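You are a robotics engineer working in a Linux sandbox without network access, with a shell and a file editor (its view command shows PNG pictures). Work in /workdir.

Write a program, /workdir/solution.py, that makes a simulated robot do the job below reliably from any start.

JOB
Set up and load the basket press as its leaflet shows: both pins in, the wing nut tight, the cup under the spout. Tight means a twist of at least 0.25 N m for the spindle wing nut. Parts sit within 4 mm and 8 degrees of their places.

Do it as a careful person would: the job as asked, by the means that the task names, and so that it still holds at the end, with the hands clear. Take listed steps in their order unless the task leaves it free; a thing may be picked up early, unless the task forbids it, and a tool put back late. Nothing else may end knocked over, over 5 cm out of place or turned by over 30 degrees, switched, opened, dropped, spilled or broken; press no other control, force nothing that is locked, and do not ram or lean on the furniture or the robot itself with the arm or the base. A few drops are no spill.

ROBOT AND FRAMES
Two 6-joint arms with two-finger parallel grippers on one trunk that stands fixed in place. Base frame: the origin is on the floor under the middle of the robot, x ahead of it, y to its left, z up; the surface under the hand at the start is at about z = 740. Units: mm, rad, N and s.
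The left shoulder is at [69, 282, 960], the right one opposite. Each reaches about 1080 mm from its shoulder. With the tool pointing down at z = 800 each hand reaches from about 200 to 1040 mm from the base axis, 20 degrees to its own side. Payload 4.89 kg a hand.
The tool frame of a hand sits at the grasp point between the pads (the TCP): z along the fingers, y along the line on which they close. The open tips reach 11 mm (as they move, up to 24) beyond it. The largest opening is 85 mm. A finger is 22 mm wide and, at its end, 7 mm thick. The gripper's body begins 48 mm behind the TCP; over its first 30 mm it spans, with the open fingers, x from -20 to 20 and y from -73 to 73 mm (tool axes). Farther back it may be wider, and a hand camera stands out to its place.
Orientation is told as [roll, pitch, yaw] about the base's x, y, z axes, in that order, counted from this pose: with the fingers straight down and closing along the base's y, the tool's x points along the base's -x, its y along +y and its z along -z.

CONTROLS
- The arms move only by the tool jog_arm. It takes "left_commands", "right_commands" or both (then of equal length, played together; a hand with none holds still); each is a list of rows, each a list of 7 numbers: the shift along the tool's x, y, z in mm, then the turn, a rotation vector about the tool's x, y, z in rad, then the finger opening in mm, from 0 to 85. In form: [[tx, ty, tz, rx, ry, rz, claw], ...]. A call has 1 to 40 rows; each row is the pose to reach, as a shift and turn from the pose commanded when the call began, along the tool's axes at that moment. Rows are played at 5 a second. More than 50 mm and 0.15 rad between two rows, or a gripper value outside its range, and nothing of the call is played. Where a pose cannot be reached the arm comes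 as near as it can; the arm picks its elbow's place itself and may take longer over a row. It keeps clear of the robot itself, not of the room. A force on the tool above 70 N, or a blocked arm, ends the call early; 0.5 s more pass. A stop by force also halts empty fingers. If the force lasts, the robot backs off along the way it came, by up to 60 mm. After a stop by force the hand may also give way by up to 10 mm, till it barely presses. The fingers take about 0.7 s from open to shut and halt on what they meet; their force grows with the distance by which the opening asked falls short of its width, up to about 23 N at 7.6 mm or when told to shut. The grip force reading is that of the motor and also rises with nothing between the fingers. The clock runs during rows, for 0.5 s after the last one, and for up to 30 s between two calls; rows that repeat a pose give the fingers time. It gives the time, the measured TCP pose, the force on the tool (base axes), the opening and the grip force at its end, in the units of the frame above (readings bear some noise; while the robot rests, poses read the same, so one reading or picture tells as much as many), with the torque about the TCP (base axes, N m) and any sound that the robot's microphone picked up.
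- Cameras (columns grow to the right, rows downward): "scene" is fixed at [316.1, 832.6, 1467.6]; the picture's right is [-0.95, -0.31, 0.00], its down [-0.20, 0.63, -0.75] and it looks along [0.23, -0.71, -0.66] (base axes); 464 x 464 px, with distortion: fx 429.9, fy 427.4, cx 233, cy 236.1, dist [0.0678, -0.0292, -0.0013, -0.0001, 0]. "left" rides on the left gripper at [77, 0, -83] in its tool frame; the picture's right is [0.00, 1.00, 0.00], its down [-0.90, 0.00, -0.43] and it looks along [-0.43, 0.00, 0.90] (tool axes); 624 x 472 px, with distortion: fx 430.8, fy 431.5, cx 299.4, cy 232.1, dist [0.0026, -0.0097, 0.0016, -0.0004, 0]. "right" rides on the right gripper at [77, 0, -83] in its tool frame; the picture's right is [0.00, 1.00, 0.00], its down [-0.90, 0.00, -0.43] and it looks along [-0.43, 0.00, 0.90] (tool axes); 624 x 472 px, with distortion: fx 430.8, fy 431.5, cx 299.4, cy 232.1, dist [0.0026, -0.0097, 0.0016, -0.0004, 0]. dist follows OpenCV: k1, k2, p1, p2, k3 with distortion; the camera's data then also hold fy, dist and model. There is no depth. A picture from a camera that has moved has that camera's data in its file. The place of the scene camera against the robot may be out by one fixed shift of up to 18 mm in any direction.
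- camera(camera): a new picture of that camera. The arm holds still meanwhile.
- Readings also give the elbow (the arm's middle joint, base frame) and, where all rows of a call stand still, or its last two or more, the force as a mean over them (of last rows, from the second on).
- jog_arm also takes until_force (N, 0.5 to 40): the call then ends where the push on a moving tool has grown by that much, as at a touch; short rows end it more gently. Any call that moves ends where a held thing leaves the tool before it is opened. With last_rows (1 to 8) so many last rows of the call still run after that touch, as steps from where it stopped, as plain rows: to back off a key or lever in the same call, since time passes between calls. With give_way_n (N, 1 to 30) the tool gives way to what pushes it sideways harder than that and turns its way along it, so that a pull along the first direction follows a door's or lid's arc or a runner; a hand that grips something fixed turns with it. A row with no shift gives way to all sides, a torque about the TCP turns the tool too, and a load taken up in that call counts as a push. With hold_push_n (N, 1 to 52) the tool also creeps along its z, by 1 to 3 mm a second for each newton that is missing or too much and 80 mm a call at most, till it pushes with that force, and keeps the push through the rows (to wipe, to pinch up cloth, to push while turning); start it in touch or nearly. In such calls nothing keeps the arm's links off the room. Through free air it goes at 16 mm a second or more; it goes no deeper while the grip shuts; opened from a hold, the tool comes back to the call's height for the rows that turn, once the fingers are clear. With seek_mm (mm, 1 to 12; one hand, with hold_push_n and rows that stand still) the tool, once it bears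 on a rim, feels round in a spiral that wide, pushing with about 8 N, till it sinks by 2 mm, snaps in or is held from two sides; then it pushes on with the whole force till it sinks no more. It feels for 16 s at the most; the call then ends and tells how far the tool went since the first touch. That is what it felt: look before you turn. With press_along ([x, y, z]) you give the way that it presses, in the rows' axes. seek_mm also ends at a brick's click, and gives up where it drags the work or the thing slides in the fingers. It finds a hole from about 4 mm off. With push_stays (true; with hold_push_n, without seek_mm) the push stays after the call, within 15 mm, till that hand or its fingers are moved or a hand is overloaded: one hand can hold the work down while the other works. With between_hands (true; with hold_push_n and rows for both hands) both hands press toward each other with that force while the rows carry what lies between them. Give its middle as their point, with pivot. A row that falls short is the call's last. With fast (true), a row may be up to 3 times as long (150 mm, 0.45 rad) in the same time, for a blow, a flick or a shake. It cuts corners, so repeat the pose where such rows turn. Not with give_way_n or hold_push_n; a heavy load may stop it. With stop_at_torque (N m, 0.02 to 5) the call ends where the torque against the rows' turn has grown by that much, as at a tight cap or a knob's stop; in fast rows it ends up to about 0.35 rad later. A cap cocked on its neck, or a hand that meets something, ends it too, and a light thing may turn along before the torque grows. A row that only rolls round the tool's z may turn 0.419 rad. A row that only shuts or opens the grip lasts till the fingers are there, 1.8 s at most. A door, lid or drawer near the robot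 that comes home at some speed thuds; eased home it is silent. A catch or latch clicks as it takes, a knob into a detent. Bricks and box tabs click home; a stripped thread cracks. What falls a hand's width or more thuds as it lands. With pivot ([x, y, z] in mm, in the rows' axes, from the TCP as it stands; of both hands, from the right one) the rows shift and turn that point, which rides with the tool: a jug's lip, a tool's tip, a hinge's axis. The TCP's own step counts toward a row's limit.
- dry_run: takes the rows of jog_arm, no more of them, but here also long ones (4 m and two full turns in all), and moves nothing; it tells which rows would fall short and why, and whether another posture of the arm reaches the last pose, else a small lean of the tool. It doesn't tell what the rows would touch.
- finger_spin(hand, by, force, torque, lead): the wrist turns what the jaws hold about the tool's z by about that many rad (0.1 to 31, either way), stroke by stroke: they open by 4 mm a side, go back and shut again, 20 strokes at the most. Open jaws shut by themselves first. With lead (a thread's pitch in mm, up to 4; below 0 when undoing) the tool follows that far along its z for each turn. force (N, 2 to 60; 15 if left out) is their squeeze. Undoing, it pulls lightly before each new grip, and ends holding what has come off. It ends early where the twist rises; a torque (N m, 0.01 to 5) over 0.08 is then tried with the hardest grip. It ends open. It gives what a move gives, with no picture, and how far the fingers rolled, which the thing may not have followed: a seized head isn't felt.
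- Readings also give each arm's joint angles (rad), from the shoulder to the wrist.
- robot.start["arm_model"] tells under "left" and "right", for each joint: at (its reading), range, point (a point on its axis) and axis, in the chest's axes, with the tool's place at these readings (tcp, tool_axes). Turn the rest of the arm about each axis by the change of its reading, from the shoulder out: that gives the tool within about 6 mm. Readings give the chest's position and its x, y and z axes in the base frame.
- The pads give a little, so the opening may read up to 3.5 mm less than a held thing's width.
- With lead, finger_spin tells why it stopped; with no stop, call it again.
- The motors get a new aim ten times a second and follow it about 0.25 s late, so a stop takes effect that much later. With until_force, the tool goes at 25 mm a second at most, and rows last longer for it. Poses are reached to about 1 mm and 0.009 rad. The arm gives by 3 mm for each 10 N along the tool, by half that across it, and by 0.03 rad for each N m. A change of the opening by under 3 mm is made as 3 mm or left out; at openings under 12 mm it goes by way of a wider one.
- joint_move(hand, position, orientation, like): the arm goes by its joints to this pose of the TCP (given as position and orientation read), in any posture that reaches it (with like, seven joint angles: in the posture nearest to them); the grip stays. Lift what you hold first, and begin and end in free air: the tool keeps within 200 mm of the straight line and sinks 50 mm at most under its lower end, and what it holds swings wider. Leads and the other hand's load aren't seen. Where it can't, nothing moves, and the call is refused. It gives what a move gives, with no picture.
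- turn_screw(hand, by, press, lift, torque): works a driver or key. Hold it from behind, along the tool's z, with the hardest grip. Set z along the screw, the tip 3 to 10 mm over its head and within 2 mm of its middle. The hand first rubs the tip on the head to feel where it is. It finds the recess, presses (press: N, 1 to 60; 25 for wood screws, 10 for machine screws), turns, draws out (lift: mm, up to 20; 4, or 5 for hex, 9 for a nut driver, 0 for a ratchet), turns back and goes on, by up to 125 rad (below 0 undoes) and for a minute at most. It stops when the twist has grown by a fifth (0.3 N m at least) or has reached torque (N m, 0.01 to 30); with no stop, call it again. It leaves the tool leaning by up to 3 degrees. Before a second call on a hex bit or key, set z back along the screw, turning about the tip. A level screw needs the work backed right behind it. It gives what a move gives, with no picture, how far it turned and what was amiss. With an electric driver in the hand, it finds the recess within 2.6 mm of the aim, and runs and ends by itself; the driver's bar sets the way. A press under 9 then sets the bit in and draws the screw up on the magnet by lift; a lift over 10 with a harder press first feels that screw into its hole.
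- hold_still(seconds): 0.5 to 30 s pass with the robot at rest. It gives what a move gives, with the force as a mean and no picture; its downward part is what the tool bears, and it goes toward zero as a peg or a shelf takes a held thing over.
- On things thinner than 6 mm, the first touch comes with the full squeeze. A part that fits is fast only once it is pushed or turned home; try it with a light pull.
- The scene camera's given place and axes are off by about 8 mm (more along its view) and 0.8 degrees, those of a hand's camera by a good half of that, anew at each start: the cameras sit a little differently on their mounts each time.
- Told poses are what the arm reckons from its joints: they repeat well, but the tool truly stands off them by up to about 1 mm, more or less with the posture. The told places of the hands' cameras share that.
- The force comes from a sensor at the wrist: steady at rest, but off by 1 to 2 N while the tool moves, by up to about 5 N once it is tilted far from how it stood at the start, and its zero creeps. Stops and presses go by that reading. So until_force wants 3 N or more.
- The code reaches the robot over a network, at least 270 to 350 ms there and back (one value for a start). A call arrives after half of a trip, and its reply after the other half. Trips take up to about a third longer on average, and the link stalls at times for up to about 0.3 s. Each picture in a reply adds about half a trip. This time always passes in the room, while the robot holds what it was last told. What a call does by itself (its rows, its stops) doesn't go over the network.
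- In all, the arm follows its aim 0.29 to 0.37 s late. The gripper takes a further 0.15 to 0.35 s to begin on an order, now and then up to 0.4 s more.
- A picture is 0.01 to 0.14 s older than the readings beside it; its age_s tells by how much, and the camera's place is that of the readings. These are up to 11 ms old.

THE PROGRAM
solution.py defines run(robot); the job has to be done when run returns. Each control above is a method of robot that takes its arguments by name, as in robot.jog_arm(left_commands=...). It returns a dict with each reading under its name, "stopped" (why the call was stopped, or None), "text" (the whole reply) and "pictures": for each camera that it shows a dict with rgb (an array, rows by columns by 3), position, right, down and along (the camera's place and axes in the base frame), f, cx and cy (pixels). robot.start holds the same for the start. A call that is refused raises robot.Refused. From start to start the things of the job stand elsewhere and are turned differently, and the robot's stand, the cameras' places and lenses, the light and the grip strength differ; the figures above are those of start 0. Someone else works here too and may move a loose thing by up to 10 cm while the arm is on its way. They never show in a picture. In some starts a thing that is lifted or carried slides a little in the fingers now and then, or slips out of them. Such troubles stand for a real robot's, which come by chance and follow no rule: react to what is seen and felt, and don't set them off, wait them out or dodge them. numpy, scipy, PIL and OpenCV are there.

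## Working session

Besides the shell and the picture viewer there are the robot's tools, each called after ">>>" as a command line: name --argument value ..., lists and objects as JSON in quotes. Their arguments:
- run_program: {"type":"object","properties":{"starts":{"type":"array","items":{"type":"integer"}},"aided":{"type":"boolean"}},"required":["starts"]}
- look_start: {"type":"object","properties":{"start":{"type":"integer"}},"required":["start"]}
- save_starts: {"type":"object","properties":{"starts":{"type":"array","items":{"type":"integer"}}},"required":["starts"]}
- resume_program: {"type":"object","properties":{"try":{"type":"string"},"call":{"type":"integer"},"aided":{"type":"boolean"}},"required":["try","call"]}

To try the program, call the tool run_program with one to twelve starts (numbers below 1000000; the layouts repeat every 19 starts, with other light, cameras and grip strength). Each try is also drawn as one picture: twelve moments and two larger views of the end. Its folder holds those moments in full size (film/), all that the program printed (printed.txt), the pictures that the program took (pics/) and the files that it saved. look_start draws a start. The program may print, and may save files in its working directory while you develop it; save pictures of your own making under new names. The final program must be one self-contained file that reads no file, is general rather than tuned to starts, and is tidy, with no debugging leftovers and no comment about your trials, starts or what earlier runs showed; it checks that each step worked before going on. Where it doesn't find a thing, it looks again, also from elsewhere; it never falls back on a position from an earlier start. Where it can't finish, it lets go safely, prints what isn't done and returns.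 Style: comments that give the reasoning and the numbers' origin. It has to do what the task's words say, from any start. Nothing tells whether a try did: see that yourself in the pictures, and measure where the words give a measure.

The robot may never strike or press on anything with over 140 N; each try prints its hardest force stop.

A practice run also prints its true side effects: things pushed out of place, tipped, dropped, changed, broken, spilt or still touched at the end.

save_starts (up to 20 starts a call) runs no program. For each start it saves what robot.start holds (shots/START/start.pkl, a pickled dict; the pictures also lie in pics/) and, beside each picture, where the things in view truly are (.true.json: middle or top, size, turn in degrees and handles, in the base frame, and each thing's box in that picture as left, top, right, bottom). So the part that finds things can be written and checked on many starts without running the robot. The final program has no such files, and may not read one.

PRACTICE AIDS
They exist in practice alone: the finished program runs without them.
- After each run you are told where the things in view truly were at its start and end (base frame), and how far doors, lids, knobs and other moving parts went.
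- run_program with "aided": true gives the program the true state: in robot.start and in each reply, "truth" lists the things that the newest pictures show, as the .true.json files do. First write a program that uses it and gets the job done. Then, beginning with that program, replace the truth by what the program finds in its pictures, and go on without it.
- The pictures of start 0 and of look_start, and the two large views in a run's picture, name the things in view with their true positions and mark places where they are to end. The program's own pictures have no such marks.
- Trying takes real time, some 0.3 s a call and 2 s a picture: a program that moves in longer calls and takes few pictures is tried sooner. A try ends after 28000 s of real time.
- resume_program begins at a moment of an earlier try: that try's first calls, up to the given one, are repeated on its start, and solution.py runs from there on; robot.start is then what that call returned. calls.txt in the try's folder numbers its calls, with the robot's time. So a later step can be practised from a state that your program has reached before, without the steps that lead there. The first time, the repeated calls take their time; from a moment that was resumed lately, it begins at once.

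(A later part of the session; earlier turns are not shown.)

```bash
cd /workdir && cat src/k_job.py
```

```text
# --------------------------------------------------------------------------------------
# The job: take each part, bring it to its place, and see that it sits there.
# --------------------------------------------------------------------------------------
class Wrench:
    """A hand that works the nut from straight above, holding its hub between the wings."""
    PITCH = 2.0
    CLEAR = 68.0  # this opening passes round the wings
    TWIST = 0.6  # N m: the 0.25 that is asked for, and twice the reading's chatter on top

    def __init__(self, arm, nut):
        self.arm, self.nut, self.hold = arm, nut, GRASPS[WING_NUT][0].tool
        self.level, self.roll = NUT_LEVEL, 0.0  # the nut's height, and the wrist's last joint
        # The highest level from which the hand can come; far out, the elbow gets straight below the usual hover.
        self.top = max(filter(self.has_room, NUT_LEVEL + np.arange(HOVER, 20, -10)), default=None)

    def tool_at(self, level, roll):
        arm = self.arm
        for turn in (0, np.pi):
            joints = arm.kinematics.solve(arm.world.press.pose @ flat(z=level, yaw=turn) @ self.hold)
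            if joints is not None:
                return arm.kinematics.tool(np.r_[joints[:5], -arm.outward * roll])
        raise Trouble("the wing nut is out of reach")

    def has_room(self, top):
        """Whether the hand can turn freely on the nut, and at a level above it."""
        try:
            return all(self.arm.room(self.tool_at(height, roll), self.CLEAR, [self.nut]) > 1
                       for height in (top, NUT_LEVEL) for roll in np.arange(-1.6, 2.9, 0.4))
        except Trouble:
            return False

    def rolled(self, end):
        """Rolls from the present one to end; a row that only rolls may take 0.419 rad."""
        return np.linspace(self.roll, end, int(abs(end - self.roll) / 0.4) + 2)[1:]

    def stroke(self):
        """Up to half a turn with the nut; tells whether the twist rose."""
        def level(roll):
            return max(self.level - (roll - self.roll) * self.PITCH / (2 * np.pi), NUT_LEVEL)

        arm = self.arm
        arm.grip(0)
        stopped = arm.send([self.tool_at(level(roll), roll) for roll in self.rolled(np.pi / 2)], stop_at_torque=0.12)
        reached = -arm.outward * arm.joints[5] if stopped else np.pi / 2
        self.level, self.roll = level(reached), reached
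        return bool(stopped)

    def pull_tight(self):
        """Turn on in small steps, each held still for a steady reading; tells whether it got tight.

        The hub slips in the pads till the wings bear on the fingers, some 0.45 rad on.
        """
        arm, twists = self.arm, [0.0]
        while self.roll < 2.85 and min(twists[-2:]) < self.TWIST:
            self.roll += 0.05 if twists[-1] > self.TWIST / 2 else 0.1
            arm.send([self.tool_at(self.level, self.roll)] * 4)
            twists.append(arm.torque[2])
        arm.grip(WIDE)
        arm.send([arm.aim] * 3)
        return min(twists[-2:]) - arm.torque[2] > 0.8 * self.TWIST

    def screw_down(self, seen):
        """Work the nut from where it is seen, in the press's frame; tells whether it got tight."""
        arm, press = self.arm, self.arm.world.press.pose
        self.level = max(seen[2, 3], NUT_LEVEL)
        self.roll = wrap(yaw_of(inv(self.tool_at(self.level, 0)) @ press @ seen @ self.hold), np.pi)
        arm.line(self.tool_at(min(self.level + 40, self.top), self.roll), opening=self.CLEAR)
        tight = False
        if not arm.line(self.tool_at(self.level, self.roll), step=5, until_force=6):
            for _ in range(int(2 * (self.level - NUT_LEVEL) / self.PITCH) + 5):
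                if self.stroke():
                    tight = self.pull_tight()
                    break
                arm.grip(self.CLEAR)
                arm.send([self.tool_at(self.level, roll) for roll in self.rolled(-np.pi / 2)])
                self.roll = -np.pi / 2
        arm.line(self.tool_at(self.top, self.roll), step=12)
        self.nut.pose = press @ flat(z=self.level)
        return tight


class Job(Bench):
    def __init__(self, robot):
        super().__init__(robot)
        self.places = leaflet()
        self.homes = {}  # where the easels stood that have been slid aside

    # ---- taking and laying down
    def choose(self, place):
        """The move that brings a thing to a place or nearer to it: (method, thing, details)."""
        loose = [thing for thing in self.world.things if thing.kind is place.kind and thing.place in (None, place)]
        if not loose:
            self.search(place.kind)
            return self.choose(place)
        plans = [Plans(self.arms, thing, place, self.free_spots(thing, thing.kind.rest))
                 for thing in [thing for thing in loose if thing.place] or loose]
        least, move = np.inf, None
        for way, method, bound in ((Plans.direct, self.bring, 5), (Plans.way_round, self.move_over, np.inf),
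                                   (Plans.hand_over, self.pass_over, np.inf), (Plans.drag, self.drag, np.inf),
                                   (Plans.make_way, self.make_way, np.inf)):
            for plan in plans:
                cost, details = way(plan)
                if cost < least:
                    least, move = cost, (method, plan.thing, details)
            if least < bound:
                return move
        raise Surprise(plans[0].thing.middle, f"no grasp was found for the {place.kind.name}")

    def approach(self, arm, thing, tool):
        """Hover behind a tool pose, and see where the thing truly lies."""
        hover, views = tool @ flat(z=-HOVER), []
        if thing.kind is BASKET_PIN or slant_of(hover @ arm.mount) > 0.7 or not thing.kind.upright(thing.pose):
            views = self.look_round(arm, thing.middle, 190, 1, (-0.15, 0.2), hover)
        self.park(arm.other)
        arm.travel(hover, WIDE)
        views.append(arm.look())
        if thing.place:
            self.measure(thing.place, views)
        else:
            self.see_again(thing, views)

    def close_on(self, arm, thing, grasp):
        """From behind a grasp, go in and close the fingers."""
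        tool = thing.pose @ grasp.tool
        arm.line(tool @ flat(z=-50), step=12, opening=grasp.opening)
        if arm.line(tool, step=5, until_force=6) and gap(arm.tool, tool)[0] > 2.5:
            arm.line(tool @ flat(z=-HOVER))
            raise Surprise(thing.middle, f"the fingers met something on the way to the {thing.kind.name}")
        arm.grip(0)
        if not grasp.width - 5 < arm.opening < grasp.width + 4:
            arm.grip(grasp.opening)
            arm.line(tool @ flat(z=-HOVER))
            raise Surprise(thing.middle, f"the {thing.kind.name} is not between the pads")
        arm.held, arm.hold, arm.grasp = thing, inv(arm.tool) @ thing.pose, grasp

    def take(self, arm, thing, grasp):
        """Look at a thing once more, grasp it and lift it."""
        self.world.failed.append(grasp)
        self.approach(arm, thing, thing.pose @ grasp.tool)
        if taking_cost(arm, thing, grasp) == np.inf:
            raise Trouble(f"the {thing.kind.name} needs another grasp")
        self.close_on(arm, thing, grasp)
        self.world.failed.pop()
        height = 90
        if thing.place:
            height = max(height, self.world.table + thing.place.above - thing.pose[2, 3])
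            arm.line(shifted(arm.aim, self.world.press.pose[:3, :3] @ thing.place.entry + UP), step=3)
            thing.place.thing = thing.place = None
        arm.rise(3, 8, 16, *np.linspace(28, height, int(height / 17)))
        self.see_hold(arm)

    def see_hold(self, arm):
        """Take a picture and fit the held thing in it; returns the view.

        Its distance from the camera hardly shows and is kept as it was. If it is seen to have
        slid or swung between the pads, it has gone the way that its weight pulls it.
        """
        thing, view = arm.held, arm.look()
        pads = arm.tool @ flat(z=tip_reach(arm.opening) - 8)
        sight = unit(pads[:3, 3] - view.eye)

        def fitted(way, spread):
            x, _, z = way @ pads[:3, :3]
            return fit(thing.shape, thing.pose, [view], spread, axes=pads @ pose(turn=(0, np.arctan2(x, z), 0)))

        still = fitted(sight, (0.8, 0.8, 0.05, 0.015, 0.03, 0.02))
        slid = fitted(-UP, (0.6, 0.8, 6, 0.03, 0.25, 0.05))
        shown = abs((apply(slid[0], thing.shape.middle) - thing.middle) @ np.cross(sight, pads[:3, 1]))
        changed = shown > 1.8 and slid[1] > still[1] - 0.03 or gap(slid[0], still[0])[1] > 0.05 and slid[1] > still[1] + 0.08
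        T, support = slid if changed or still[1] < SEEN else still
        if support < SEEN:
            raise Trouble(f"the {thing.kind.name} does not lie in the fingers as it should")
        arm.hold, thing.pose = inv(arm.tool) @ T, T
        return view

    def best_target(self, arm, targets, place=None):
        """The target to which the held thing is best brought, as it lies in the fingers now."""
        grasp = copy.copy(arm.grasp)
        grasp.tool = inv(arm.hold)
        with self.world.lenient(2.0):
            target = cheapest((0.002 * rank, T, functools.partial(giving_cost, arm, arm.held, grasp, T, place))
                              for rank, T in enumerate(targets))[1]
        if target is None:
            raise Trouble(f"the {arm.held.kind.name} cannot be set down as it is held")
        return target

    def touch_down(self, arm, tool, force=4):
        """Lower the held thing till it stands; returns how much higher than planned that was."""
        arm.line(shifted(tool, -4 * UP), step=2, until_force=force)
        return arm.tool[2, 3] - tool[2, 3]

    def let_go(self, arm, height=60):
        arm.held = None
        arm.grip(arm.grasp.release)
        arm.rise(4, 10, *np.linspace(20, height, int(height / 25) + 1))

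    def lay_down(self, arm, target):
        """Set the held thing down on the table."""
        thing = arm.held
        self.park(arm.other)
        arm.travel(shifted(target, 80 * UP) @ inv(arm.hold))
        with contextlib.suppress(Trouble):  # if it cannot be seen, the touch tells the height
            self.see_hold(arm)
        if not arm.line(shifted(target, 12 * UP) @ inv(arm.hold), step=5, until_force=6):
            self.touch_down(arm, target @ inv(arm.hold))
        self.let_go(arm)
        thing.pose = target

    def put_aside(self, arm):
        """Stand the held thing on bare table, or else lay it down there as the hand has it."""
        thing = arm.held
        try:
            target = self.best_target(arm, self.free_spots(thing, thing.kind.rest))
        except Trouble:
            rest = TOOL_DOWN @ arm.hold
            lowest = min(apply(rest, thing.shape.corners)[:, 2].min(), -tip_reach(arm.opening) - 2)
            self.lay_down(arm, self.best_target(arm, self.free_spots(thing, shifted(rest, -lowest * UP))))
            raise Lost(thing, f"the {thing.kind.name} could not be stood upright") from None
        self.lay_down(arm, target)

    # ---- moves that make a thing easier to take
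    def move_over(self, thing, arm, grasp, spot):
        self.take(arm, thing, grasp)
        self.lay_down(arm, self.best_target(arm, [spot] + self.free_spots(thing, thing.kind.rest)))

    def pass_over(self, thing, giver, first, second, meeting):
        """Take a fallen thing, and pass it to the other hand, which stands it on the table."""
        taker = giver.other
        self.take(giver, thing, first)
        giver.travel(meeting @ inv(giver.hold))
        with contextlib.suppress(Trouble):  # the second camera gives another chance
            self.see_hold(giver)
        taker.travel(thing.pose @ second.tool @ flat(z=-HOVER), WIDE)
        T, support = fit(thing.shape, thing.pose, [giver.look(), taker.look()], (2, 2, 2, 0.05, 0.05, 0.05))
        if support < SEEN:
            raise Trouble(f"the {thing.kind.name} is not seen between the hands")
        giver.hold, thing.pose = inv(giver.tool) @ T, T
        self.close_on(taker, thing, second)
        giver.held = None
        giver.grip(first.opening)
        giver.line(giver.aim @ flat(z=-60), step=10)
        self.put_aside(taker)

    def slide(self, arm, thing, tool, shift):
        """From above, put the shut fingertips on a thing and slide it.

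        Pressing with 6 N, their rubber holds better than the thing's underside does.
        """
        arm.travel(shifted(tool, 70 * UP), 0)
        if arm.line(shifted(tool, -5 * UP), step=4, until_force=4) and arm.tool[2, 3] < tool[2, 3] + 8:
            start = arm.aim
            rows = steps(start, shifted(start, shift), max(0.7, np.linalg.norm(shift) / 30))
            arm.send([start] * 3 + rows + rows[-1:] * 3, hold_push_n=6, press_along=arm.downward())
            thing.pose = shifted(thing.pose, (arm.tool - start)[:3, 3] * (1, 1, 0))
        arm.rise(3, 8, 20, 45, 70)

    def drag(self, thing, arm, touch, shift):
        self.approach(arm, thing, thing.pose @ touch)
        self.slide(arm, thing, thing.pose @ touch, shift)
        self.review(thing.middle)

    def slide_easel(self, easel, goal):
        """Pinch an easel's top edge and slide it to a pose, then see where it stands."""
        hold = easel_hold(self.arms, easel, goal)
        if hold is None:
            raise Trouble("the easel is out of reach")
        (arm, grasp), start = hold, easel.pose
        self.park(arm.other)
        arm.travel(start @ grasp.tool @ flat(z=-55), grasp.opening)
        if not arm.line(start @ grasp.tool, step=5, until_force=6):
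            arm.grip(0)
            if arm.line(shifted(goal @ grasp.tool, 2 * UP), step=4, until_force=6):  # a loose one needs 1 N
                self.world.failed.append(easel)
            arm.grip(grasp.opening)
            foot = arm.tool @ inv(EASEL_REST @ grasp.tool)
            easel.pose = flat(*foot[:2, 3], self.world.table, yaw_of(foot)) @ EASEL_REST
        arm.line(arm.aim @ flat(z=-HOVER), step=10)
        views = self.look_round(arm, apply(easel.pose, (151, 275, 0)), 280, 2)
        easel.pose = max((fit(EASEL, T, views, (5, 5, 0.01, 1e-5, 1e-5, 0.04)) for T in (easel.pose, start)),
                         key=lambda pair: pair[1])[0]

    def make_way(self, thing, easel, goal):
        print(f"An easel keeps the arms from the {thing.kind.name}; it is slid aside till the job is over.")
        self.homes.setdefault(easel, easel.pose)
        self.slide_easel(easel, goal)

    # ---- setting in
    def set_in(self, arm, place, target):
        """Bring the held thing to its place and let go of it there; returns the tool's pose there."""
        world, thing = self.world, arm.held
        targets = sorted((world.press.pose @ variant for variant in place.variants), key=lambda T: gap(T, target)[1])
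        variant = inv(world.press.pose) @ self.best_target(arm, targets, place)

        def tool_at(press, height, entry=1):
            T = release_pose(world, place, press @ shifted(variant, entry * place.entry), arm.hold, arm.grasp.width)
            return shifted(T, height * UP) @ inv(arm.hold)

        def line_up(height):
            views = [self.see_hold(arm)]
            press = self.see_press(views)
            if place.kind is BASKET_PIN:
                if gap(arm.hold, inv(arm.grasp.tool))[1] > 0.15:  # one camera no longer tells where its point is
                    raise Trouble("the pin has swung in the fingers")
                for half in self.places[:2]:
                    with contextlib.suppress(Lost):
                        self.measure(half, views)
            self.best_target(arm, [world.press.pose @ variant], place)
            arm.line(tool_at(press, height), step=10)
            return press

        bottom = apply(tool_at(world.press.pose, 0) @ arm.hold, thing.shape.points)[:, 2].min() - world.table
        above, near = place.above - bottom, max(0.0, place.mouth + 6 - bottom)
        arm.travel(tool_at(world.press.pose, above))
        for _ in range(3):
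            try:
                if not arm.line(tool_at(line_up(above), near), step=5, until_force=6):
                    press = line_up(near)
                    if self.seat(arm, place, tool_at(press, 0), tool_at(press, 0, 0)):
                        break
            except Trouble:
                if arm.held:
                    arm.line(shifted(arm.aim, (tool_at(world.press.pose, above) - arm.aim)[2, 3] * UP), step=15)
                raise
            deep = thing.pose[2, 3] < world.table + RIM - 3
            arm.line(shifted(arm.aim, (tool_at(world.press.pose, 0) - arm.aim)[:3, 3] * (1, 1, 0) + 2 * UP), step=3)
            arm.line(tool_at(world.press.pose, above), step=15)
            if place.drop:  # stopped at the rim it has met the wall, and farther down its twin
                variant = variant @ flat(x=1.0 if deep else -0.8)
        else:
            raise Surprise(world.press.middle, f"the {place.name} does not go into its place")
        if place.thread:
            self.start_thread(arm)
        tool, thing.place, place.thing = arm.aim, place, thing
        self.let_go(arm, max(60, world.table + place.above + 22 - arm.tool[2, 3]))
        if not place.thread:
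            thing.pose = world.press.pose @ variant
        return tool

    def seat(self, arm, place, beside, tool):
        """The last few mm; tells whether the held thing got to its place."""
        if place.drop:
            return not arm.line(tool, step=3, until_force=5)
        if place.entry.any():
            if arm.line(shifted(beside, 4 * UP), step=2, until_force=5):
                return False
            arm.line(shifted(tool, 4 * UP), step=2, until_force=5)
            tool = shifted(tool, (arm.aim - tool)[:3, 3] * (1, 1, 0))
        if place.kind is BASKET_PIN:
            return self.thread_pin(arm, tool)
        return self.touch_down(arm, tool, 7 if place.mouth == SPINDLE_TOP else 4) < 3

    def thread_pin(self, arm, tool):
        """Lower the held pin through both lugs into the post; tells whether it went in.

        The point goes into each lug's hole where that is seen, and draws the lug along to the next.
        """
        post, path = (tool @ arm.hold)[:3, 3], []
        for half, depths in ((self.places[1], (-4, 6)), (self.places[0], (6, 13.5))):
            holes = apply(half.thing.pose, [(0, -POST_Y, 0), (0, POST_Y, 0)])
            aside = min((holes - post) * (1, 1, 0), key=np.linalg.norm)
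            path += [shifted(tool, aside + (PIN_SHAFT - depth) * UP) for depth in depths]
        path = [arm.aim, *path, shifted(tool, (PIN_SHAFT - 13.5) * UP), shifted(tool, -8 * UP)]
        rows = [T for A, B in zip(path, path[1:]) for T in steps(A, B, 1.5)]
        # The post begins 15 mm down. A pin that is 5 mm into it finds the rest of its way alone;
        # one that meets nothing at all has missed the lugs.
        return bool(arm.send(rows, until_force=7)) and arm.tool[2, 3] - tool[2, 3] < PIN_SHAFT - 20

    def measure(self, place, views):
        """Fit the part in a place against the press; returns its pose in the press's frame."""
        world, thing = self.world, place.thing
        press = self.see_press(views)
        guesses = [thing.pose]
        if place.thread:  # the nut's wings may point anywhere
            guesses = [thing.pose @ flat(yaw=turn) for turn in np.arange(10) * np.pi / 10]
        if place.drop:  # it has fallen anyhow, and shadows in the basket can pass for its outline
            guesses = [thing.pose @ flat(x, yaw=turn) for x in (-1.5, 1.5) for turn in (-0.05, 0, 0.05)]
        close, wide = (max((fit(thing.shape, T, views, spread, world.bulk([thing])) for T in guesses),
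                           key=lambda pair: pair[1])
                       for spread in ((1.5, 1.5, 0.5, 0.005, 0.005, 0.04), (4, 4, 4, 0.08, 0.08, 0.15)))
        T, support = wide if wide[1] > close[1] + (0.1 if place.drop else 0.05) else close
        if support < SEEN or place.kind is BASKET_PIN and not shows_brass(T, views):
            raise Lost(thing, f"the {place.name} is not seen in its place")
        thing.pose = world.press.pose @ inv(press) @ T
        return inv(press) @ T

    def sits(self, place, views):
        """Whether a part sits well in its place; a doubt is settled by views from other sides."""
        # The job allows 4 mm and 0.14 rad. The halves have to be closer, for the lugs to meet.
        limits = (2.5, 0.03) if place.kind in HALVES else (4.0, 0.12) if place.drop else (3.0, 0.1)
        with contextlib.suppress(Lost):
            if np.less(place.error(self.measure(place, views)), limits).all():
                return True
        views = views + self.look_at(place.thing.middle, 230, 2)
        return np.less(place.error(self.measure(place, views)), limits).all()

    # ---- the wing nut
    def start_thread(self, arm):
        """Turn the held nut onto the first thread under a light push, so that it stays."""
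        axis = self.world.press.pose
        turns = [axis @ flat(yaw=-turn) @ inv(axis) @ arm.aim for turn in np.linspace(0, FIRST_TURN, 12)[1:]]
        arm.send(turns, hold_push_n=4, press_along=arm.downward())

    def tighten(self, place):
        """Run the nut down and pull it tight; returns views of it."""
        nut = place.thing
        wrenches = [Wrench(arm, nut) for arm in sorted(self.arms, key=lambda arm: gap(arm.tool, nut.pose)[0])]
        wrench = max((wrench for wrench in wrenches if wrench.top), key=lambda wrench: wrench.top, default=None)
        if wrench is None:
            raise Stuck("there is no room to turn the wing nut")
        tight = False
        for _ in range(4):
            views = self.visit(wrench.arm, wrench.tool_at(wrench.top, 0))
            if tight:
                return views
            seen = self.measure(place, views)
            if np.hypot(*seen[:2, 3]) > 3.5 or tilt_of(seen) > 0.12:
                raise Trouble("the wing nut is not square on the spindle")
            tight = wrench.screw_down(seen)
        raise Stuck("the wing nut does not come tight")

    # ---- the bags and the boards, which have to be dropped
    def aim_beside_twin(self, place, again):
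        """Aim a bag or board 1 mm clear of the spindle, and 3 mm clear of its twin as that lies."""
        outward, turn = 1.0, 0.0
        for twin in self.places:
            if twin.kind is place.kind and twin.thing and twin is not place:
                if again:  # the twin may be what was in the way
                    with contextlib.suppress(Lost):
                        self.measure(twin, self.look_at(twin.thing.middle, 230, 2))
                        self.settle(twin)
                off = inv(self.world.press.pose @ twin.pose) @ twin.thing.pose
                # Right in their places the two leave 2 mm between them, and 3.4 mm to the wall.
                outward, turn = np.clip(1 - off[0, 3], 1, 2), np.clip(yaw_of(off), -0.06, 0.06)
        place.variants = [place.pose @ flat(x=12, yaw=turn) @ flat(x=outward - 12)]

    def settle(self, place):
        """Slide a dropped part to within about half of what the job allows."""
        thing, goal = place.thing, self.world.press.pose @ place.pose
        for _ in range(3):
            miss = (apply(goal, thing.shape.middle) - thing.middle) * (1, 1, 0)
            if np.linalg.norm(miss) < 2.2:
                return
            shift = miss + 1.5 * unit(miss)  # the arm and the rubber give that much before it moves
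            # 30 mm from the spindle, there is room for the hand over the tips.
            spot = apply(goal, (30, 0, thing.shape.corners[:, 2].max())) - miss / 2
            touch = cheapest((strain(arm, T) + 2 * slant_of(T), (arm, T), functools.partial(touching_cost, arm, thing, T, [shift]))
                             for T in fingertips([spot]) for arm in self.arms)[1]
            if touch is None:
                return
            arm, tool = touch
            self.park(arm.other)
            self.slide(arm, thing, tool, shift)
            place.done = self.sits(place, self.look_round(arm, thing.middle, 230, 1, (-0.2, 0.2)))

    # ---- the whole
    def bring(self, thing, arm, grasp, target, place):
        self.take(arm, thing, grasp)
        if place.kind is HALF_MOON:  # held off its middle, a board lands 1 mm toward the fingers
            place.variants = [T @ flat(y=-np.sign(grasp.tool[1, 3])) for T in place.variants]
        self.world.failed.append(grasp)
        tool = self.set_in(arm, place, target)
        self.world.failed.pop()
        if not place.thread:
            views = self.visit(arm, tool @ flat(z=-HOVER - 20)) or self.look_at(thing.middle, 230, 1)
            place.done = self.sits(place, views)

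    def attempt(self, place, again):
        """One try at a step of the leaflet; tells whether the step is over."""
        stays = place.drop or place.thread  # such a part cannot be taken out again
        if not (stays and place.thing):
            if place.drop:
                self.aim_beside_twin(place, again)
            method, thing, details = self.choose(place)
            method(thing, *details)
        if place.drop and place.thing:
            self.settle(place)
        if place.thread and place.thing:
            place.done = self.sits(place, self.tighten(place))
        return place.done or stays and place.thing

    def fill(self, place):
        """Do a step of the leaflet, and try it anew as long as something goes amiss."""
        doubts = []  # points round which the table may have changed
        self.world.failed.clear()
        for tries in range(14):
            try:
                for arm in self.arms:
                    if arm.held:
                        self.put_aside(arm)
                while doubts:
                    self.review(doubts.pop())
                if self.attempt(place, tries > 0):
                    return
            except Trouble as trouble:
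                print(f"{place.name}: {trouble}")
                if isinstance(trouble, Surprise):
                    doubts.append(trouble.point)
                if isinstance(trouble, Lost):
                    self.world.things.remove(trouble.thing)
                    if trouble.thing.place:
                        trouble.thing.place.thing, trouble.thing.place.done = None, False
        raise Stuck(f"the {place.name} did not get into its place")

    def withdraw(self):
        """Set down what is still held, put the easels back, and take both hands away."""
        for arm in self.arms:
            with contextlib.suppress(Trouble):
                if arm.held:
                    self.put_aside(arm)
        for easel, home in 3 * list(self.homes.items()):
            with contextlib.suppress(Trouble):
                if gap(easel.pose, home)[0] > 12 and not any(arm.held for arm in self.arms):
                    self.slide_easel(easel, home)
        for arm in self.arms:
            with contextlib.suppress(Trouble):
                self.park(arm)


def run(robot):
    job = Job(robot)
    try:
        job.survey()
        for place in job.places:
            job.fill(place)
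    except (Stuck, Trouble, robot.Refused) as reason:
        print(f"Stopped: {reason}")
    job.withdraw()
    undone = [place.name for place in job.places if not place.done]
    print("Not done: " + ", ".join(undone) if undone else "The press is set up and loaded.")
```

```bash
cd /workdir && cat src/h_arm.py src/j_bench.py
```

```text
# --------------------------------------------------------------------------------------
# Moving: what stands in the way, and arms that go round it.
# --------------------------------------------------------------------------------------
FAR = 40.0  # clearances are only worked out up to this
TRAVEL_MARGIN = 15.0


class Trouble(Exception):
    """A step did not work out; the caller may try it another way."""


class Stuck(Exception):
    """The job cannot go on."""


class Surprise(Trouble):
    """The hand felt something else than it should have, near a point."""

    def __init__(self, point, message):
        super().__init__(message)
        self.point = point


class Lost(Surprise):
    """A thing is no longer where it was thought to be."""

    def __init__(self, thing, message):
        super().__init__(thing.middle, message)
        self.thing = thing


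class Thing:
    """Something on the table, with the pose at which it was last seen or left."""

    def __init__(self, shape, T, kind=None, margin=0.0):
        self.shape, self.pose, self.kind, self.margin = shape, T, kind, margin
        self.place = None  # the place in the press that it fills

    @property
    def middle(self):
        return apply(self.pose, self.shape.middle)

    def balls(self):
        points = self.shape.points[::len(self.shape.points) // 200 + 1]
        return np.c_[points, np.zeros(len(points))]


def moved(T, balls):
    return np.c_[apply(T, balls[:, :3]), balls[:, 3]]


def ball_gap(a, b):
    return (cdist(a[:, :3], b[:, :3]) - a[:, 3:] - b[:, 3]).min()


class World:
    def __init__(self, table):
        self.table = table
        self.unseen = 290.0  # till the table is surveyed, anything may stand a leaflet high on it
        self.things, self.press = [], None
        self.floor_plan = None  # places on the table, and the room that clutter leaves round each
        self.failed = []  # the grasps that did not work, and the easels that did not slide
        self.slack, self.leeway = 0.12, 0.0  # rad kept from the joints' ends; mm added to each clearance

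    @contextlib.contextmanager
    def lenient(self, leeway):
        """Use up the reserve that plans keep, so that a part's slight slide does not undo one."""
        before, self.slack, self.leeway = (self.slack, self.leeway), 0.05, leeway
        try:
            yield
        finally:
            self.slack, self.leeway = before

    def bare_room(self, points):
        """How far points are from the table's edge and from all on it that is not of the kit."""
        places, room = self.floor_plan
        cells = (points[:, :2] - places[0, 0, :2]) / (places[1, 1, :2] - places[0, 0, :2])
        return ndimage.map_coordinates(room, cells.T, order=0)

    def headroom(self, balls):
        """The least height of the balls over the table, and over what may lie on it unseen."""
        over = balls[:, 0] > 200  # the shoulders stay behind this, and no part lies there
        return min((balls[over, 2] - balls[over, 3]).min(initial=np.inf) - self.table - self.unseen, FAR)

    def clearance(self, balls, ignore=()):
        """The least distance of the balls from the things on the table."""
        points, radii = balls[:, :3], balls[:, 3]
        least = FAR
        for thing in self.things:
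            if thing not in ignore:
                near = np.linalg.norm(points - thing.middle, axis=1) - radii < thing.shape.radius + FAR
                if near.any():
                    distance = thing.shape.distance(apply(inv(thing.pose), points[near]))
                    least = min(least, (distance - radii[near]).min() - thing.margin)
        return least

    def bulk(self, ignore=()):
        return [(thing.shape, thing.pose) for thing in self.things if thing not in ignore]

    def easels(self):
        return [(shape, T) for shape, T in self.bulk() if shape is EASEL]


class Arm:
    def __init__(self, robot, side, world):
        self.robot, self.side, self.world = robot, side, world
        self.outward = 1 if side == "left" else -1
        chest = pose(robot.start["chest position"])
        chest[:3, :3] = np.array(robot.start["chest axes"]).T
        self.kinematics = Kinematics(robot.start["arm_model"][side], chest, self.outward)
        self.lens, self.other = Lens(), None
        self.held, self.hold, self.grasp = None, None, None  # hold: its pose in the tool's frame
        self.note(robot.start)
        self.told_aim, self.asked_opening = self.told, WIDE  # what was last commanded
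        self.mount = inv(self.told) @ View(robot.start["pictures"][side], self.lens, self.screws).told

    # ---- readings and pictures
    def note(self, reply):
        def reading(name):
            return np.array(reply[f"{self.side}_{name}"], float)

        self.told = pose(reading("position"), Rotation.from_euler("xyz", reading("orientation")).as_rotvec()) @ TOOL_DOWN
        self.joints = reading("joint angles")[[0, 1, 3, 4, 5, 6]]
        self.screws = self.kinematics.screws(self.joints)
        self.force, self.torque = reading("force"), reading("wrist_torque")
        self.opening, self.squeeze = float(reading("opening")), float(reading("grasp_force"))
        self.stopped = reply["stopped"]
        if self.held:
            self.held.pose = self.tool @ self.hold

    @property
    def tool(self):
        return self.lens.correction(self.screws) @ self.told

    @property
    def aim(self):
        return self.lens.correction(self.screws) @ self.told_aim

    def fingers(self):
        return [(FINGER, self.tool @ T) for T in finger_poses(min(self.opening, WIDE))]

    def look(self):
        picture = self.robot.camera(camera=self.side)["pictures"][self.side]
        return View(picture, self.lens, self.screws, self.fingers() + self.other.fingers())

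    def aimed(self, target, distance, heading=0.0, slant=0.0):
        """The tool pose from which the camera sees the target, slanting by that much toward heading."""
        camera = flat(*target, heading) @ pose(turn=(0, -slant, 0)) @ TOOL_DOWN @ flat(z=-distance, yaw=np.pi / 2)
        return camera @ inv(self.mount @ self.lens.offset)

    def downward(self):
        """The way down, along the tool's axes."""
        return [float(-part) for part in self.aim[2, :3]]

    # ---- plain moves
    def send(self, poses, opening=None, **options):
        """Play tool poses as rows; returns why it stopped early, if it did."""
        if opening is not None:
            self.asked_opening = float(np.clip(opening, 0, WIDE))
        poses = list(poses)
        while poses:
            rows = []
            while poses and len(rows) < 40:
                step = inv(self.aim) @ poses[0]
                if rows and np.linalg.norm(turn_of(step)) > 3.1416:  # a rotation vector wraps at pi
                    break
                rows.append([*map(float, step[:3, 3]), *map(float, turn_of(step)), self.asked_opening])
                last = self.told_aim @ pose(rows[-1][:3], rows[-1][3:6])
                poses.pop(0)
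            reply = self.robot.jog_arm(**{f"{self.side}_commands": rows}, **options)
            self.note(reply)
            self.other.note(reply)
            self.told_aim = self.told if self.stopped or "hold_push_n" in options else last
            if self.held and (self.opening < self.grasp.width / 2 or "left the tool" in str(self.stopped)):
                thing, self.held = self.held, None
                raise Lost(thing, f"the {thing.kind.name} slipped out of the fingers")
            if self.stopped:
                break
        return self.stopped

    def line(self, goal, step=25.0, opening=None, **options):
        return self.send(steps(self.aim, goal, step), opening, **options)

    def rise(self, *heights):
        """Go straight up through these heights, one row each."""
        self.send([shifted(self.aim, height * UP) for height in heights])

    def grip(self, opening):
        self.send([self.aim] * 2, opening)

    # ---- planned moves
    def body(self, joints):
        """The arm and its hand as balls, for the other arm to keep off."""
        hand = moved(self.kinematics.tool(joints), gripper_balls(round(self.opening)))
        return np.vstack([*self.kinematics.balls(joints), hand[::2]])

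    def clearance(self, path, gripper):
        """The least clearance along a list of joint angles: from things and arms, and from the table."""
        other, balls, least = self.other.body(self.other.joints), [], FAR
        for joints in path:
            wrist, links = self.kinematics.balls(joints)
            hand = moved(self.kinematics.tool(joints), gripper)
            balls.append(np.vstack([hand, wrist, links]))
            least = min(least, ball_gap(hand[hand[:, 3] > 8], links), ball_gap(balls[-1], other))
        balls = np.vstack(balls)
        return np.array([min(least, self.world.clearance(balls, [self.held])), self.world.headroom(balls)])

    def room(self, T, opening, ignore=()):
        """The clearance at one tool pose, as if the other arm were away; the tips may near the table."""
        world, joints = self.world, self.kinematics.solve(T, self.world.slack)
        hand = moved(T, gripper_balls(round(opening)))
        if joints is None or hand[:, 2].min() < world.table + 0.4:
            return -np.inf
        wrist, links = self.kinematics.balls(joints)
        bulky = hand[hand[:, 3] > 8]
        return world.leeway + min(ball_gap(bulky, links) - 10, world.headroom(np.vstack([bulky, wrist, links])),
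                                  world.clearance(np.vstack([hand, wrist, links]), ignore))

    def sweep(self, start, end, step, turn):
        """Joint angles from start to end, so close that the tool moves by step and turn at most."""
        tools = [self.kinematics.tool(joints) for joints in np.linspace(start, end, 7)]
        count = 6 * max(max(d / step, a / turn) for d, a in map(gap, tools, tools[1:]))
        return np.linspace(start, end, int(count) + 2)

    def route(self, goal, opening):
        """A short chain of joint angles to the goal that keeps clear of everything."""
        solve = self.kinematics.solve
        gripper = gripper_balls(round(self.opening))
        if self.held:
            gripper = np.vstack([gripper, moved(self.hold, self.held.balls())])
        elif abs(opening - self.opening) > 5:
            gripper = np.vstack([gripper, gripper_balls(round(opening))])
        ends = [self.joints, solve(goal, slack=0.0)]
        if ends[1] is None:
            raise Trouble("a pose lies out of reach")
        # A leg that begins or ends in a tight place may stay as tight.
        margins = [np.minimum(TRAVEL_MARGIN, self.clearance([end], gripper) - 1) for end in ends]
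        if margins[1].min() < -5:
            raise Trouble("a pose is not clear")
        nodes, blocked, free = list(ends), set(), set()
        rng = np.random.default_rng(1)
        for scatter in (0, 0.15, 0.3, 0.5):
            # Waypoints: raised, and where the reach gives out drawn in toward the shoulder.
            for share, rise in itertools.product((0, 0.5, 1), (50, 110, 180, 260, 340)):
                T = self.kinematics.tool(ends[0] + share * (ends[1] - ends[0]) + rng.normal(size=6) * scatter)
                back = unit((self.kinematics.base - T[:3, 3]) * (1, 1, 0))
                options = (solve(shifted(T, rise * UP + pull * back)) for pull in (0, 60, 130, 220))
                joints = next((option for option in options if option is not None), None)
                if joints is not None and self.clearance([joints], gripper).min() > TRAVEL_MARGIN:
                    nodes.append(joints)
            places = np.array([self.kinematics.tool(joints)[:3, 3] for joints in nodes])
            costs = cdist(places, places) + 60 * cdist(nodes, nodes) + 30
            if margins[0][1] < 0:  # a hand that is down among unseen things leaves upward
                blocked |= {(0, k) for k in np.flatnonzero(unit(places - places[0])[:, 2] < 0.6)}
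            while chain := cheapest_chain(costs, blocked):
                for leg in zip(chain, chain[1:]):
                    if leg not in free:
                        margin = np.min([(TRAVEL_MARGIN,) * 2] + [margins[k] for k in leg if k < 2], axis=0)
                        path = self.sweep(nodes[leg[0]], nodes[leg[1]], 15, 0.12)
                        if (self.clearance(path, gripper) < margin).any():
                            blocked.add(leg)
                            break
                        free.add(leg)
                else:
                    return [nodes[k] for k in chain]
        raise Trouble("no clear way")

    def travel(self, goal, opening=None):
        # Rows count from the commanded pose, which is not told after a stop. In free air the
        # reading stands for it.
        self.told_aim = self.told
        opening = self.asked_opening if opening is None else opening
        chain = self.route(goal, opening)
        step = 30 if self.held else 45  # a row may be 50 mm and 0.15 rad
        path = np.vstack([self.sweep(a, b, step, 0.13)[1:] for a, b in zip(chain, chain[1:])])
        poses = [self.aim] + [self.kinematics.tool(joints) for joints in path]
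        # Ease in and out.
        poses = [between(poses[0], poses[1], 0.35)] + poses[1:-1] + [between(poses[-2], goal, 0.7), goal, goal]
        self.send(poses, opening)
        if self.stopped or gap(self.tool, goal)[0] > 12:
            raise Trouble(f"the {self.side} arm did not get there ({self.stopped})")
        self.told_aim = self.told


def cheapest_chain(costs, blocked):
    """Dijkstra from node 0 to node 1, leaving out the blocked legs."""
    queue, done = [(0.0, (0,))], set()
    while queue:
        cost, chain = heapq.heappop(queue)
        here = chain[-1]
        if here == 1:
            return chain
        if here not in done:
            done.add(here)
            for there in range(len(costs)):
                if there not in done and (here, there) not in blocked:
                    heapq.heappush(queue, (cost + costs[here, there], chain + (there,)))
    return None


# --------------------------------------------------------------------------------------
# Knowing the table: a survey with both hand cameras, and a fresh look before each grasp.
# --------------------------------------------------------------------------------------
AREA = np.array([(170, -700), (1200, 700)])  # all that the arms can reach of the table
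SURROUNDS = AREA + ((0, -300), (100, 300))  # an easel that stands here may still reach into that
STOCK = {SILVER_HALF: 1, BLACK_HALF: 1, MASH_BAG: 2, HALF_MOON: 2, THRUST_PLATE: 1, WING_NUT: 1,
         MUST_CUP: 1, BASKET_PIN: 2, PIN_HOLDER: 1, PRESS_BLOCK: 2}
SEEN = 0.3  # the least support of a fit to a part that is looked at closely


class Bench:
    """The two arms, and what they know of the table."""

    def __init__(self, robot):
        self.world = World(TABLE)
        self.arms = [Arm(robot, side, self.world) for side in ("left", "right")]
        self.arms[0].other, self.arms[1].other = self.arms[::-1]
        self.old_views, self.old_poses = [], {}  # the survey's views, and where they show each part

    def park(self, arm):
        aside = flat(340, arm.outward * 600, self.world.table + 400) @ TOOL_DOWN
        if not arm.held and gap(arm.tool, aside)[0] > 20:
            arm.travel(aside, WIDE)

    def visit(self, arm, T):
        """The view from a tool pose, in a list that is empty if the arm cannot get there."""
        try:
            self.park(arm.other)
            arm.travel(T, WIDE)
        except Trouble:
            return []
        return [arm.look()]

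    def sweep_table(self, shift=0.0):
        """Views of the whole table from above; the hand turns between them, for the calibration."""
        views = []
        for arm in self.arms:
            for x, y, heading, slant in ((400, 450, 0.2, 0), (420, 130, -0.9, 0), (670, 110, 0.6, 0.1), (950, 120, -0.5, 0.5),
                                         (900, 450, 0.1, 0.4), (640, 520, 1.2, 0.2)):
                target = (x + shift, arm.outward * (y - shift), self.world.table)
                views += self.visit(arm, arm.aimed(target, 490, arm.outward * heading + shift / 100, slant))
        return views

    def look_round(self, arm, target, distance, count, slants=(-0.5, -0.15, 0.2, 0.55), start=None, screens=()):
        """Views of a point from as different sides as the arm can reach, beginning near the pose start.

        They look past the easels, and past the (shape, pose) pairs in screens.
        """
        def apart(A, B):
            return np.dot(gap(A @ arm.mount, B @ arm.mount), (1, 60))

        start = arm.tool if start is None else start
        screens = [*screens, *self.world.easels()]
        options = [arm.aimed(target, distance, heading, slant)
                   for heading in np.arange(12) * np.pi / 6 for slant in slants]
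        options = [T for T in options if arm.room(T, WIDE) > 20 and not any(
            shape.hides(apply(inv(U), [target]), (inv(U) @ T @ arm.mount)[:3, 3])[0] for shape, U in screens)]
        views, visited = [], []
        while options and len(views) < count:
            ranks = [-min(apart(T, U) for U in visited) if visited else apart(T, start) for T in options]
            visited.append(options.pop(int(np.argmin(ranks))))
            views += self.visit(arm, visited[-1])
        return views

    def look_at(self, target, distance, count, screens=()):
        """Views of a point by the nearer arm, and by the other one as far as they are too few."""
        views = []
        for arm in sorted(self.arms, key=lambda arm: np.linalg.norm(target - arm.kinematics.base)):
            views += self.look_round(arm, target, distance, count - len(views), screens=screens)
        return views

    def survey(self):
        """Find the press, set the cameras right on it, then find the easels and the parts."""
        world, views = self.world, []
        for shift in (0, 90, -70):
            views += self.sweep_table(shift)
            if not views:
                continue
            learn_wood(views, world.table)
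            guesses = Chart(views, *AREA, world.table).matches(THE_PRESS, THE_PRESS.rests[0])[:1]
            if guesses:
                press = fit(PRESS, guesses[0], views, (5, 5, 0.01, 1e-5, 1e-5, 0.04))[0]
                press, support = calibrate(press, views, (6, 3, 1.5))
                if support > 0.5:
                    break
        else:
            raise Trouble("the press was not found")
        world.press = Thing(PRESS, press)
        world.things = [world.press]
        while len(world.things) < 5:
            T = Chart(views, *SURROUNDS, world.table, world.bulk([world.press])).easel()
            if T is None:
                break
            world.things.append(Thing(EASEL, T, margin=3.0))
        with self.wary():
            for arm in self.arms[::-1]:  # only close views tell a camera's shift from its turn
                views += self.look_round(arm, apply(press, (-30, 0, 70)), 235, 5)
        world.press.pose = calibrate(press, views, (4, 2, 1, 0))[0]
        world.table = world.press.pose[2, 3]
        chart = Chart(views, *AREA, world.table, world.easels())
        for kind in STOCK:
            finds = chart.find(kind, world.bulk(), kind.rests[:1])[:STOCK[kind]]
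            world.things += [Thing(kind.shape, T, kind) for quality, T in finds if quality > kind.bar]
        parts = [thing for thing in world.things if thing.kind]
        world.floor_plan = Chart(views, *SURROUNDS, world.table, world.easels()).bare(parts)
        with self.wary():
            self.track_down(views)
        self.old_views, self.old_poses = views, {thing: thing.pose for thing in world.things if thing.kind}

    @contextlib.contextmanager
    def wary(self):
        """Keep the arms over the tallest loose part, as long as it is unsure what lies where."""
        self.world.unseen = HALF_HEIGHT + 10
        try:
            yield
        finally:
            self.world.unseen = 0.0

    def missing(self, kind):
        return STOCK[kind] - sum(thing.kind is kind for thing in self.world.things)

    def examine(self, kind, lead, views, bar):
        """Add the part that close views show near a pose, however it lies, if there is one."""
        world, point = self.world, apply(lead, kind.shape.middle)
        if close := self.look_at(point, 200 + kind.shape.radius, 3, world.bulk()):
            views = [view for view in views if view.shows(point[None], world.easels())[0]][:5]
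            quality, T = Hunt(kind, views + close, world.table, world.bulk()).identify(lead, close)
            if quality > bar:
                world.things.append(Thing(kind.shape, T, kind))

    def track_down(self, views):
        """Look closely at what has the outline of a missing part that lies on the table."""
        world = self.world
        chart = Chart(views, *AREA, world.table, world.easels())
        for kind in filter(self.missing, STOCK):
            for quality, T in chart.find(kind, world.bulk(), kind.rests, 6)[:3]:
                if self.missing(kind) and quality > 0.5 * kind.bar:
                    self.examine(kind, T, [], 0.9 * kind.bar)

    def revisit(self, olds):
        """Take some of the survey's views again; returns pairs of the new and the old one."""
        return [(view, old) for old in sorted(olds, key=self.old_views.index) for arm in self.arms if arm.lens is old.lens
                for view in self.visit(arm, old.pose @ inv(arm.mount @ arm.lens.offset))]

    def take_stock(self, pairs, least):
        """See whether the loose things are still there, and look closely at what is new since the survey."""
        world, views = self.world, [view for view, old in pairs]
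        for thing in [thing for thing in world.things if thing.kind and not thing.place]:
            if sum(view.shows(thing.middle[None], world.bulk([thing]))[0] for view in views) > 1:
                try:
                    self.see_again(thing, views)
                except Lost:
                    world.things.remove(thing)
        gone = [(thing.shape, T) for thing, T in self.old_poses.items()
                if thing not in world.things or gap(thing.pose, T)[0] > 5]
        for view, old in pairs:
            view.news = changes(view, old, world.table, gone)
        for kind in filter(self.missing, STOCK):
            for lead in itertools.islice(Hunt(kind, views, world.table, world.bulk()).leads(least), 4):
                self.examine(kind, lead, views, 0.75 * kind.bar)  # what is new is hardly a look-alike
                if not self.missing(kind):
                    break

    def review(self, point):
        """Look round a point, where something may have been moved or have fallen, and if need be everywhere."""
        round_it = np.vstack([ring(radius, self.world.table) for radius in (40, 150)]) + point * (1, 1, 0)
        olds = sorted(self.old_views, key=lambda old: -old.shows(round_it, self.world.easels()).sum())
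        pairs = []
        with self.wary():
            for some, least in ((olds[:5], 0.2), (olds[5:], 0.12)):  # faint leads wait till all is seen
                pairs += self.revisit(some)
                self.take_stock(pairs, least)
                if not any(map(self.missing, STOCK)):
                    return
            if pairs:
                self.track_down([view for view, old in pairs])

    def search(self, kind):
        """Look over the whole table from new places for a loose part of a kind."""
        for shift in (60, -50):
            with self.wary():
                if views := self.sweep_table(shift):
                    self.track_down(views)
            if any(thing.kind is kind and not thing.place for thing in self.world.things):
                return
        raise Stuck(f"a {kind.name} was not found")

    def see_again(self, thing, views):
        """Fit a loose thing anew."""
        kind, world = thing.kind, self.world
        axes, spread = flat(*thing.middle, yaw_of(thing.pose @ inv(kind.rest))), (3, 3, 0.1, 1e-5, 1e-5, 0.08)
        # Only two views tell how a fallen part leans, and whether a pin lies with one end raised.
        if len(views) > 1 and not kind.upright(thing.pose):
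            spread = (3, 3, 1, 0.06, 0.06, 0.1)
        elif len(views) > 1 and kind is BASKET_PIN:
            spread = (3, 3, 1, 1e-5, 0.08, 0.1)
        T, support = fit(thing.shape, thing.pose, views, spread, world.bulk([thing]), axes)
        if support * kind.likeness([T], views, [view.open_pixels() for view in views])[0] ** 0.15 < SEEN:
            raise Lost(thing, f"the {kind.name} is not where it had been")
        thing.pose = shifted(T, max(0.0, world.table - apply(T, thing.shape.points)[:, 2].min()) * UP)

    def see_press(self, views):
        """The press as these views have it: this takes out what the arm is off by in this posture."""
        press = self.world.press
        T, support = fit(PRESS, press.pose, views, (0.4, 0.4, 0.2, 1e-5, 1e-5, 0.001), self.world.bulk([press]))
        return T if support > 0.4 else press.pose

    def free_spots(self, thing, rest):
        """Poses on bare table, clear of all else, in which a thing can be laid down; near ones first."""
        world, centred = self.world, shifted(rest, -apply(rest, thing.shape.middle) * (1, 1, 0))
        reach = np.linalg.norm(apply(centred, thing.shape.corners)[:, :2], axis=1).max()
        places, room = (array[::10, ::10] for array in world.floor_plan)
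        places = places[room > max(reach, 40)]  # the fingers need room as well
        middle = np.array([520, 0, world.table])  # both arms reach well here
        order = np.argsort(np.linalg.norm(places - middle, axis=1) + 0.3 * np.linalg.norm(places - thing.middle, axis=1))
        clear = (place for place in places[order] if world.clearance(np.array([(*place + 20 * UP, reach)]), [thing]) > 35)
        return [flat(*place, yaw) @ centred for place in itertools.islice(clear, 12) for yaw in np.arange(8) * np.pi / 4]
```

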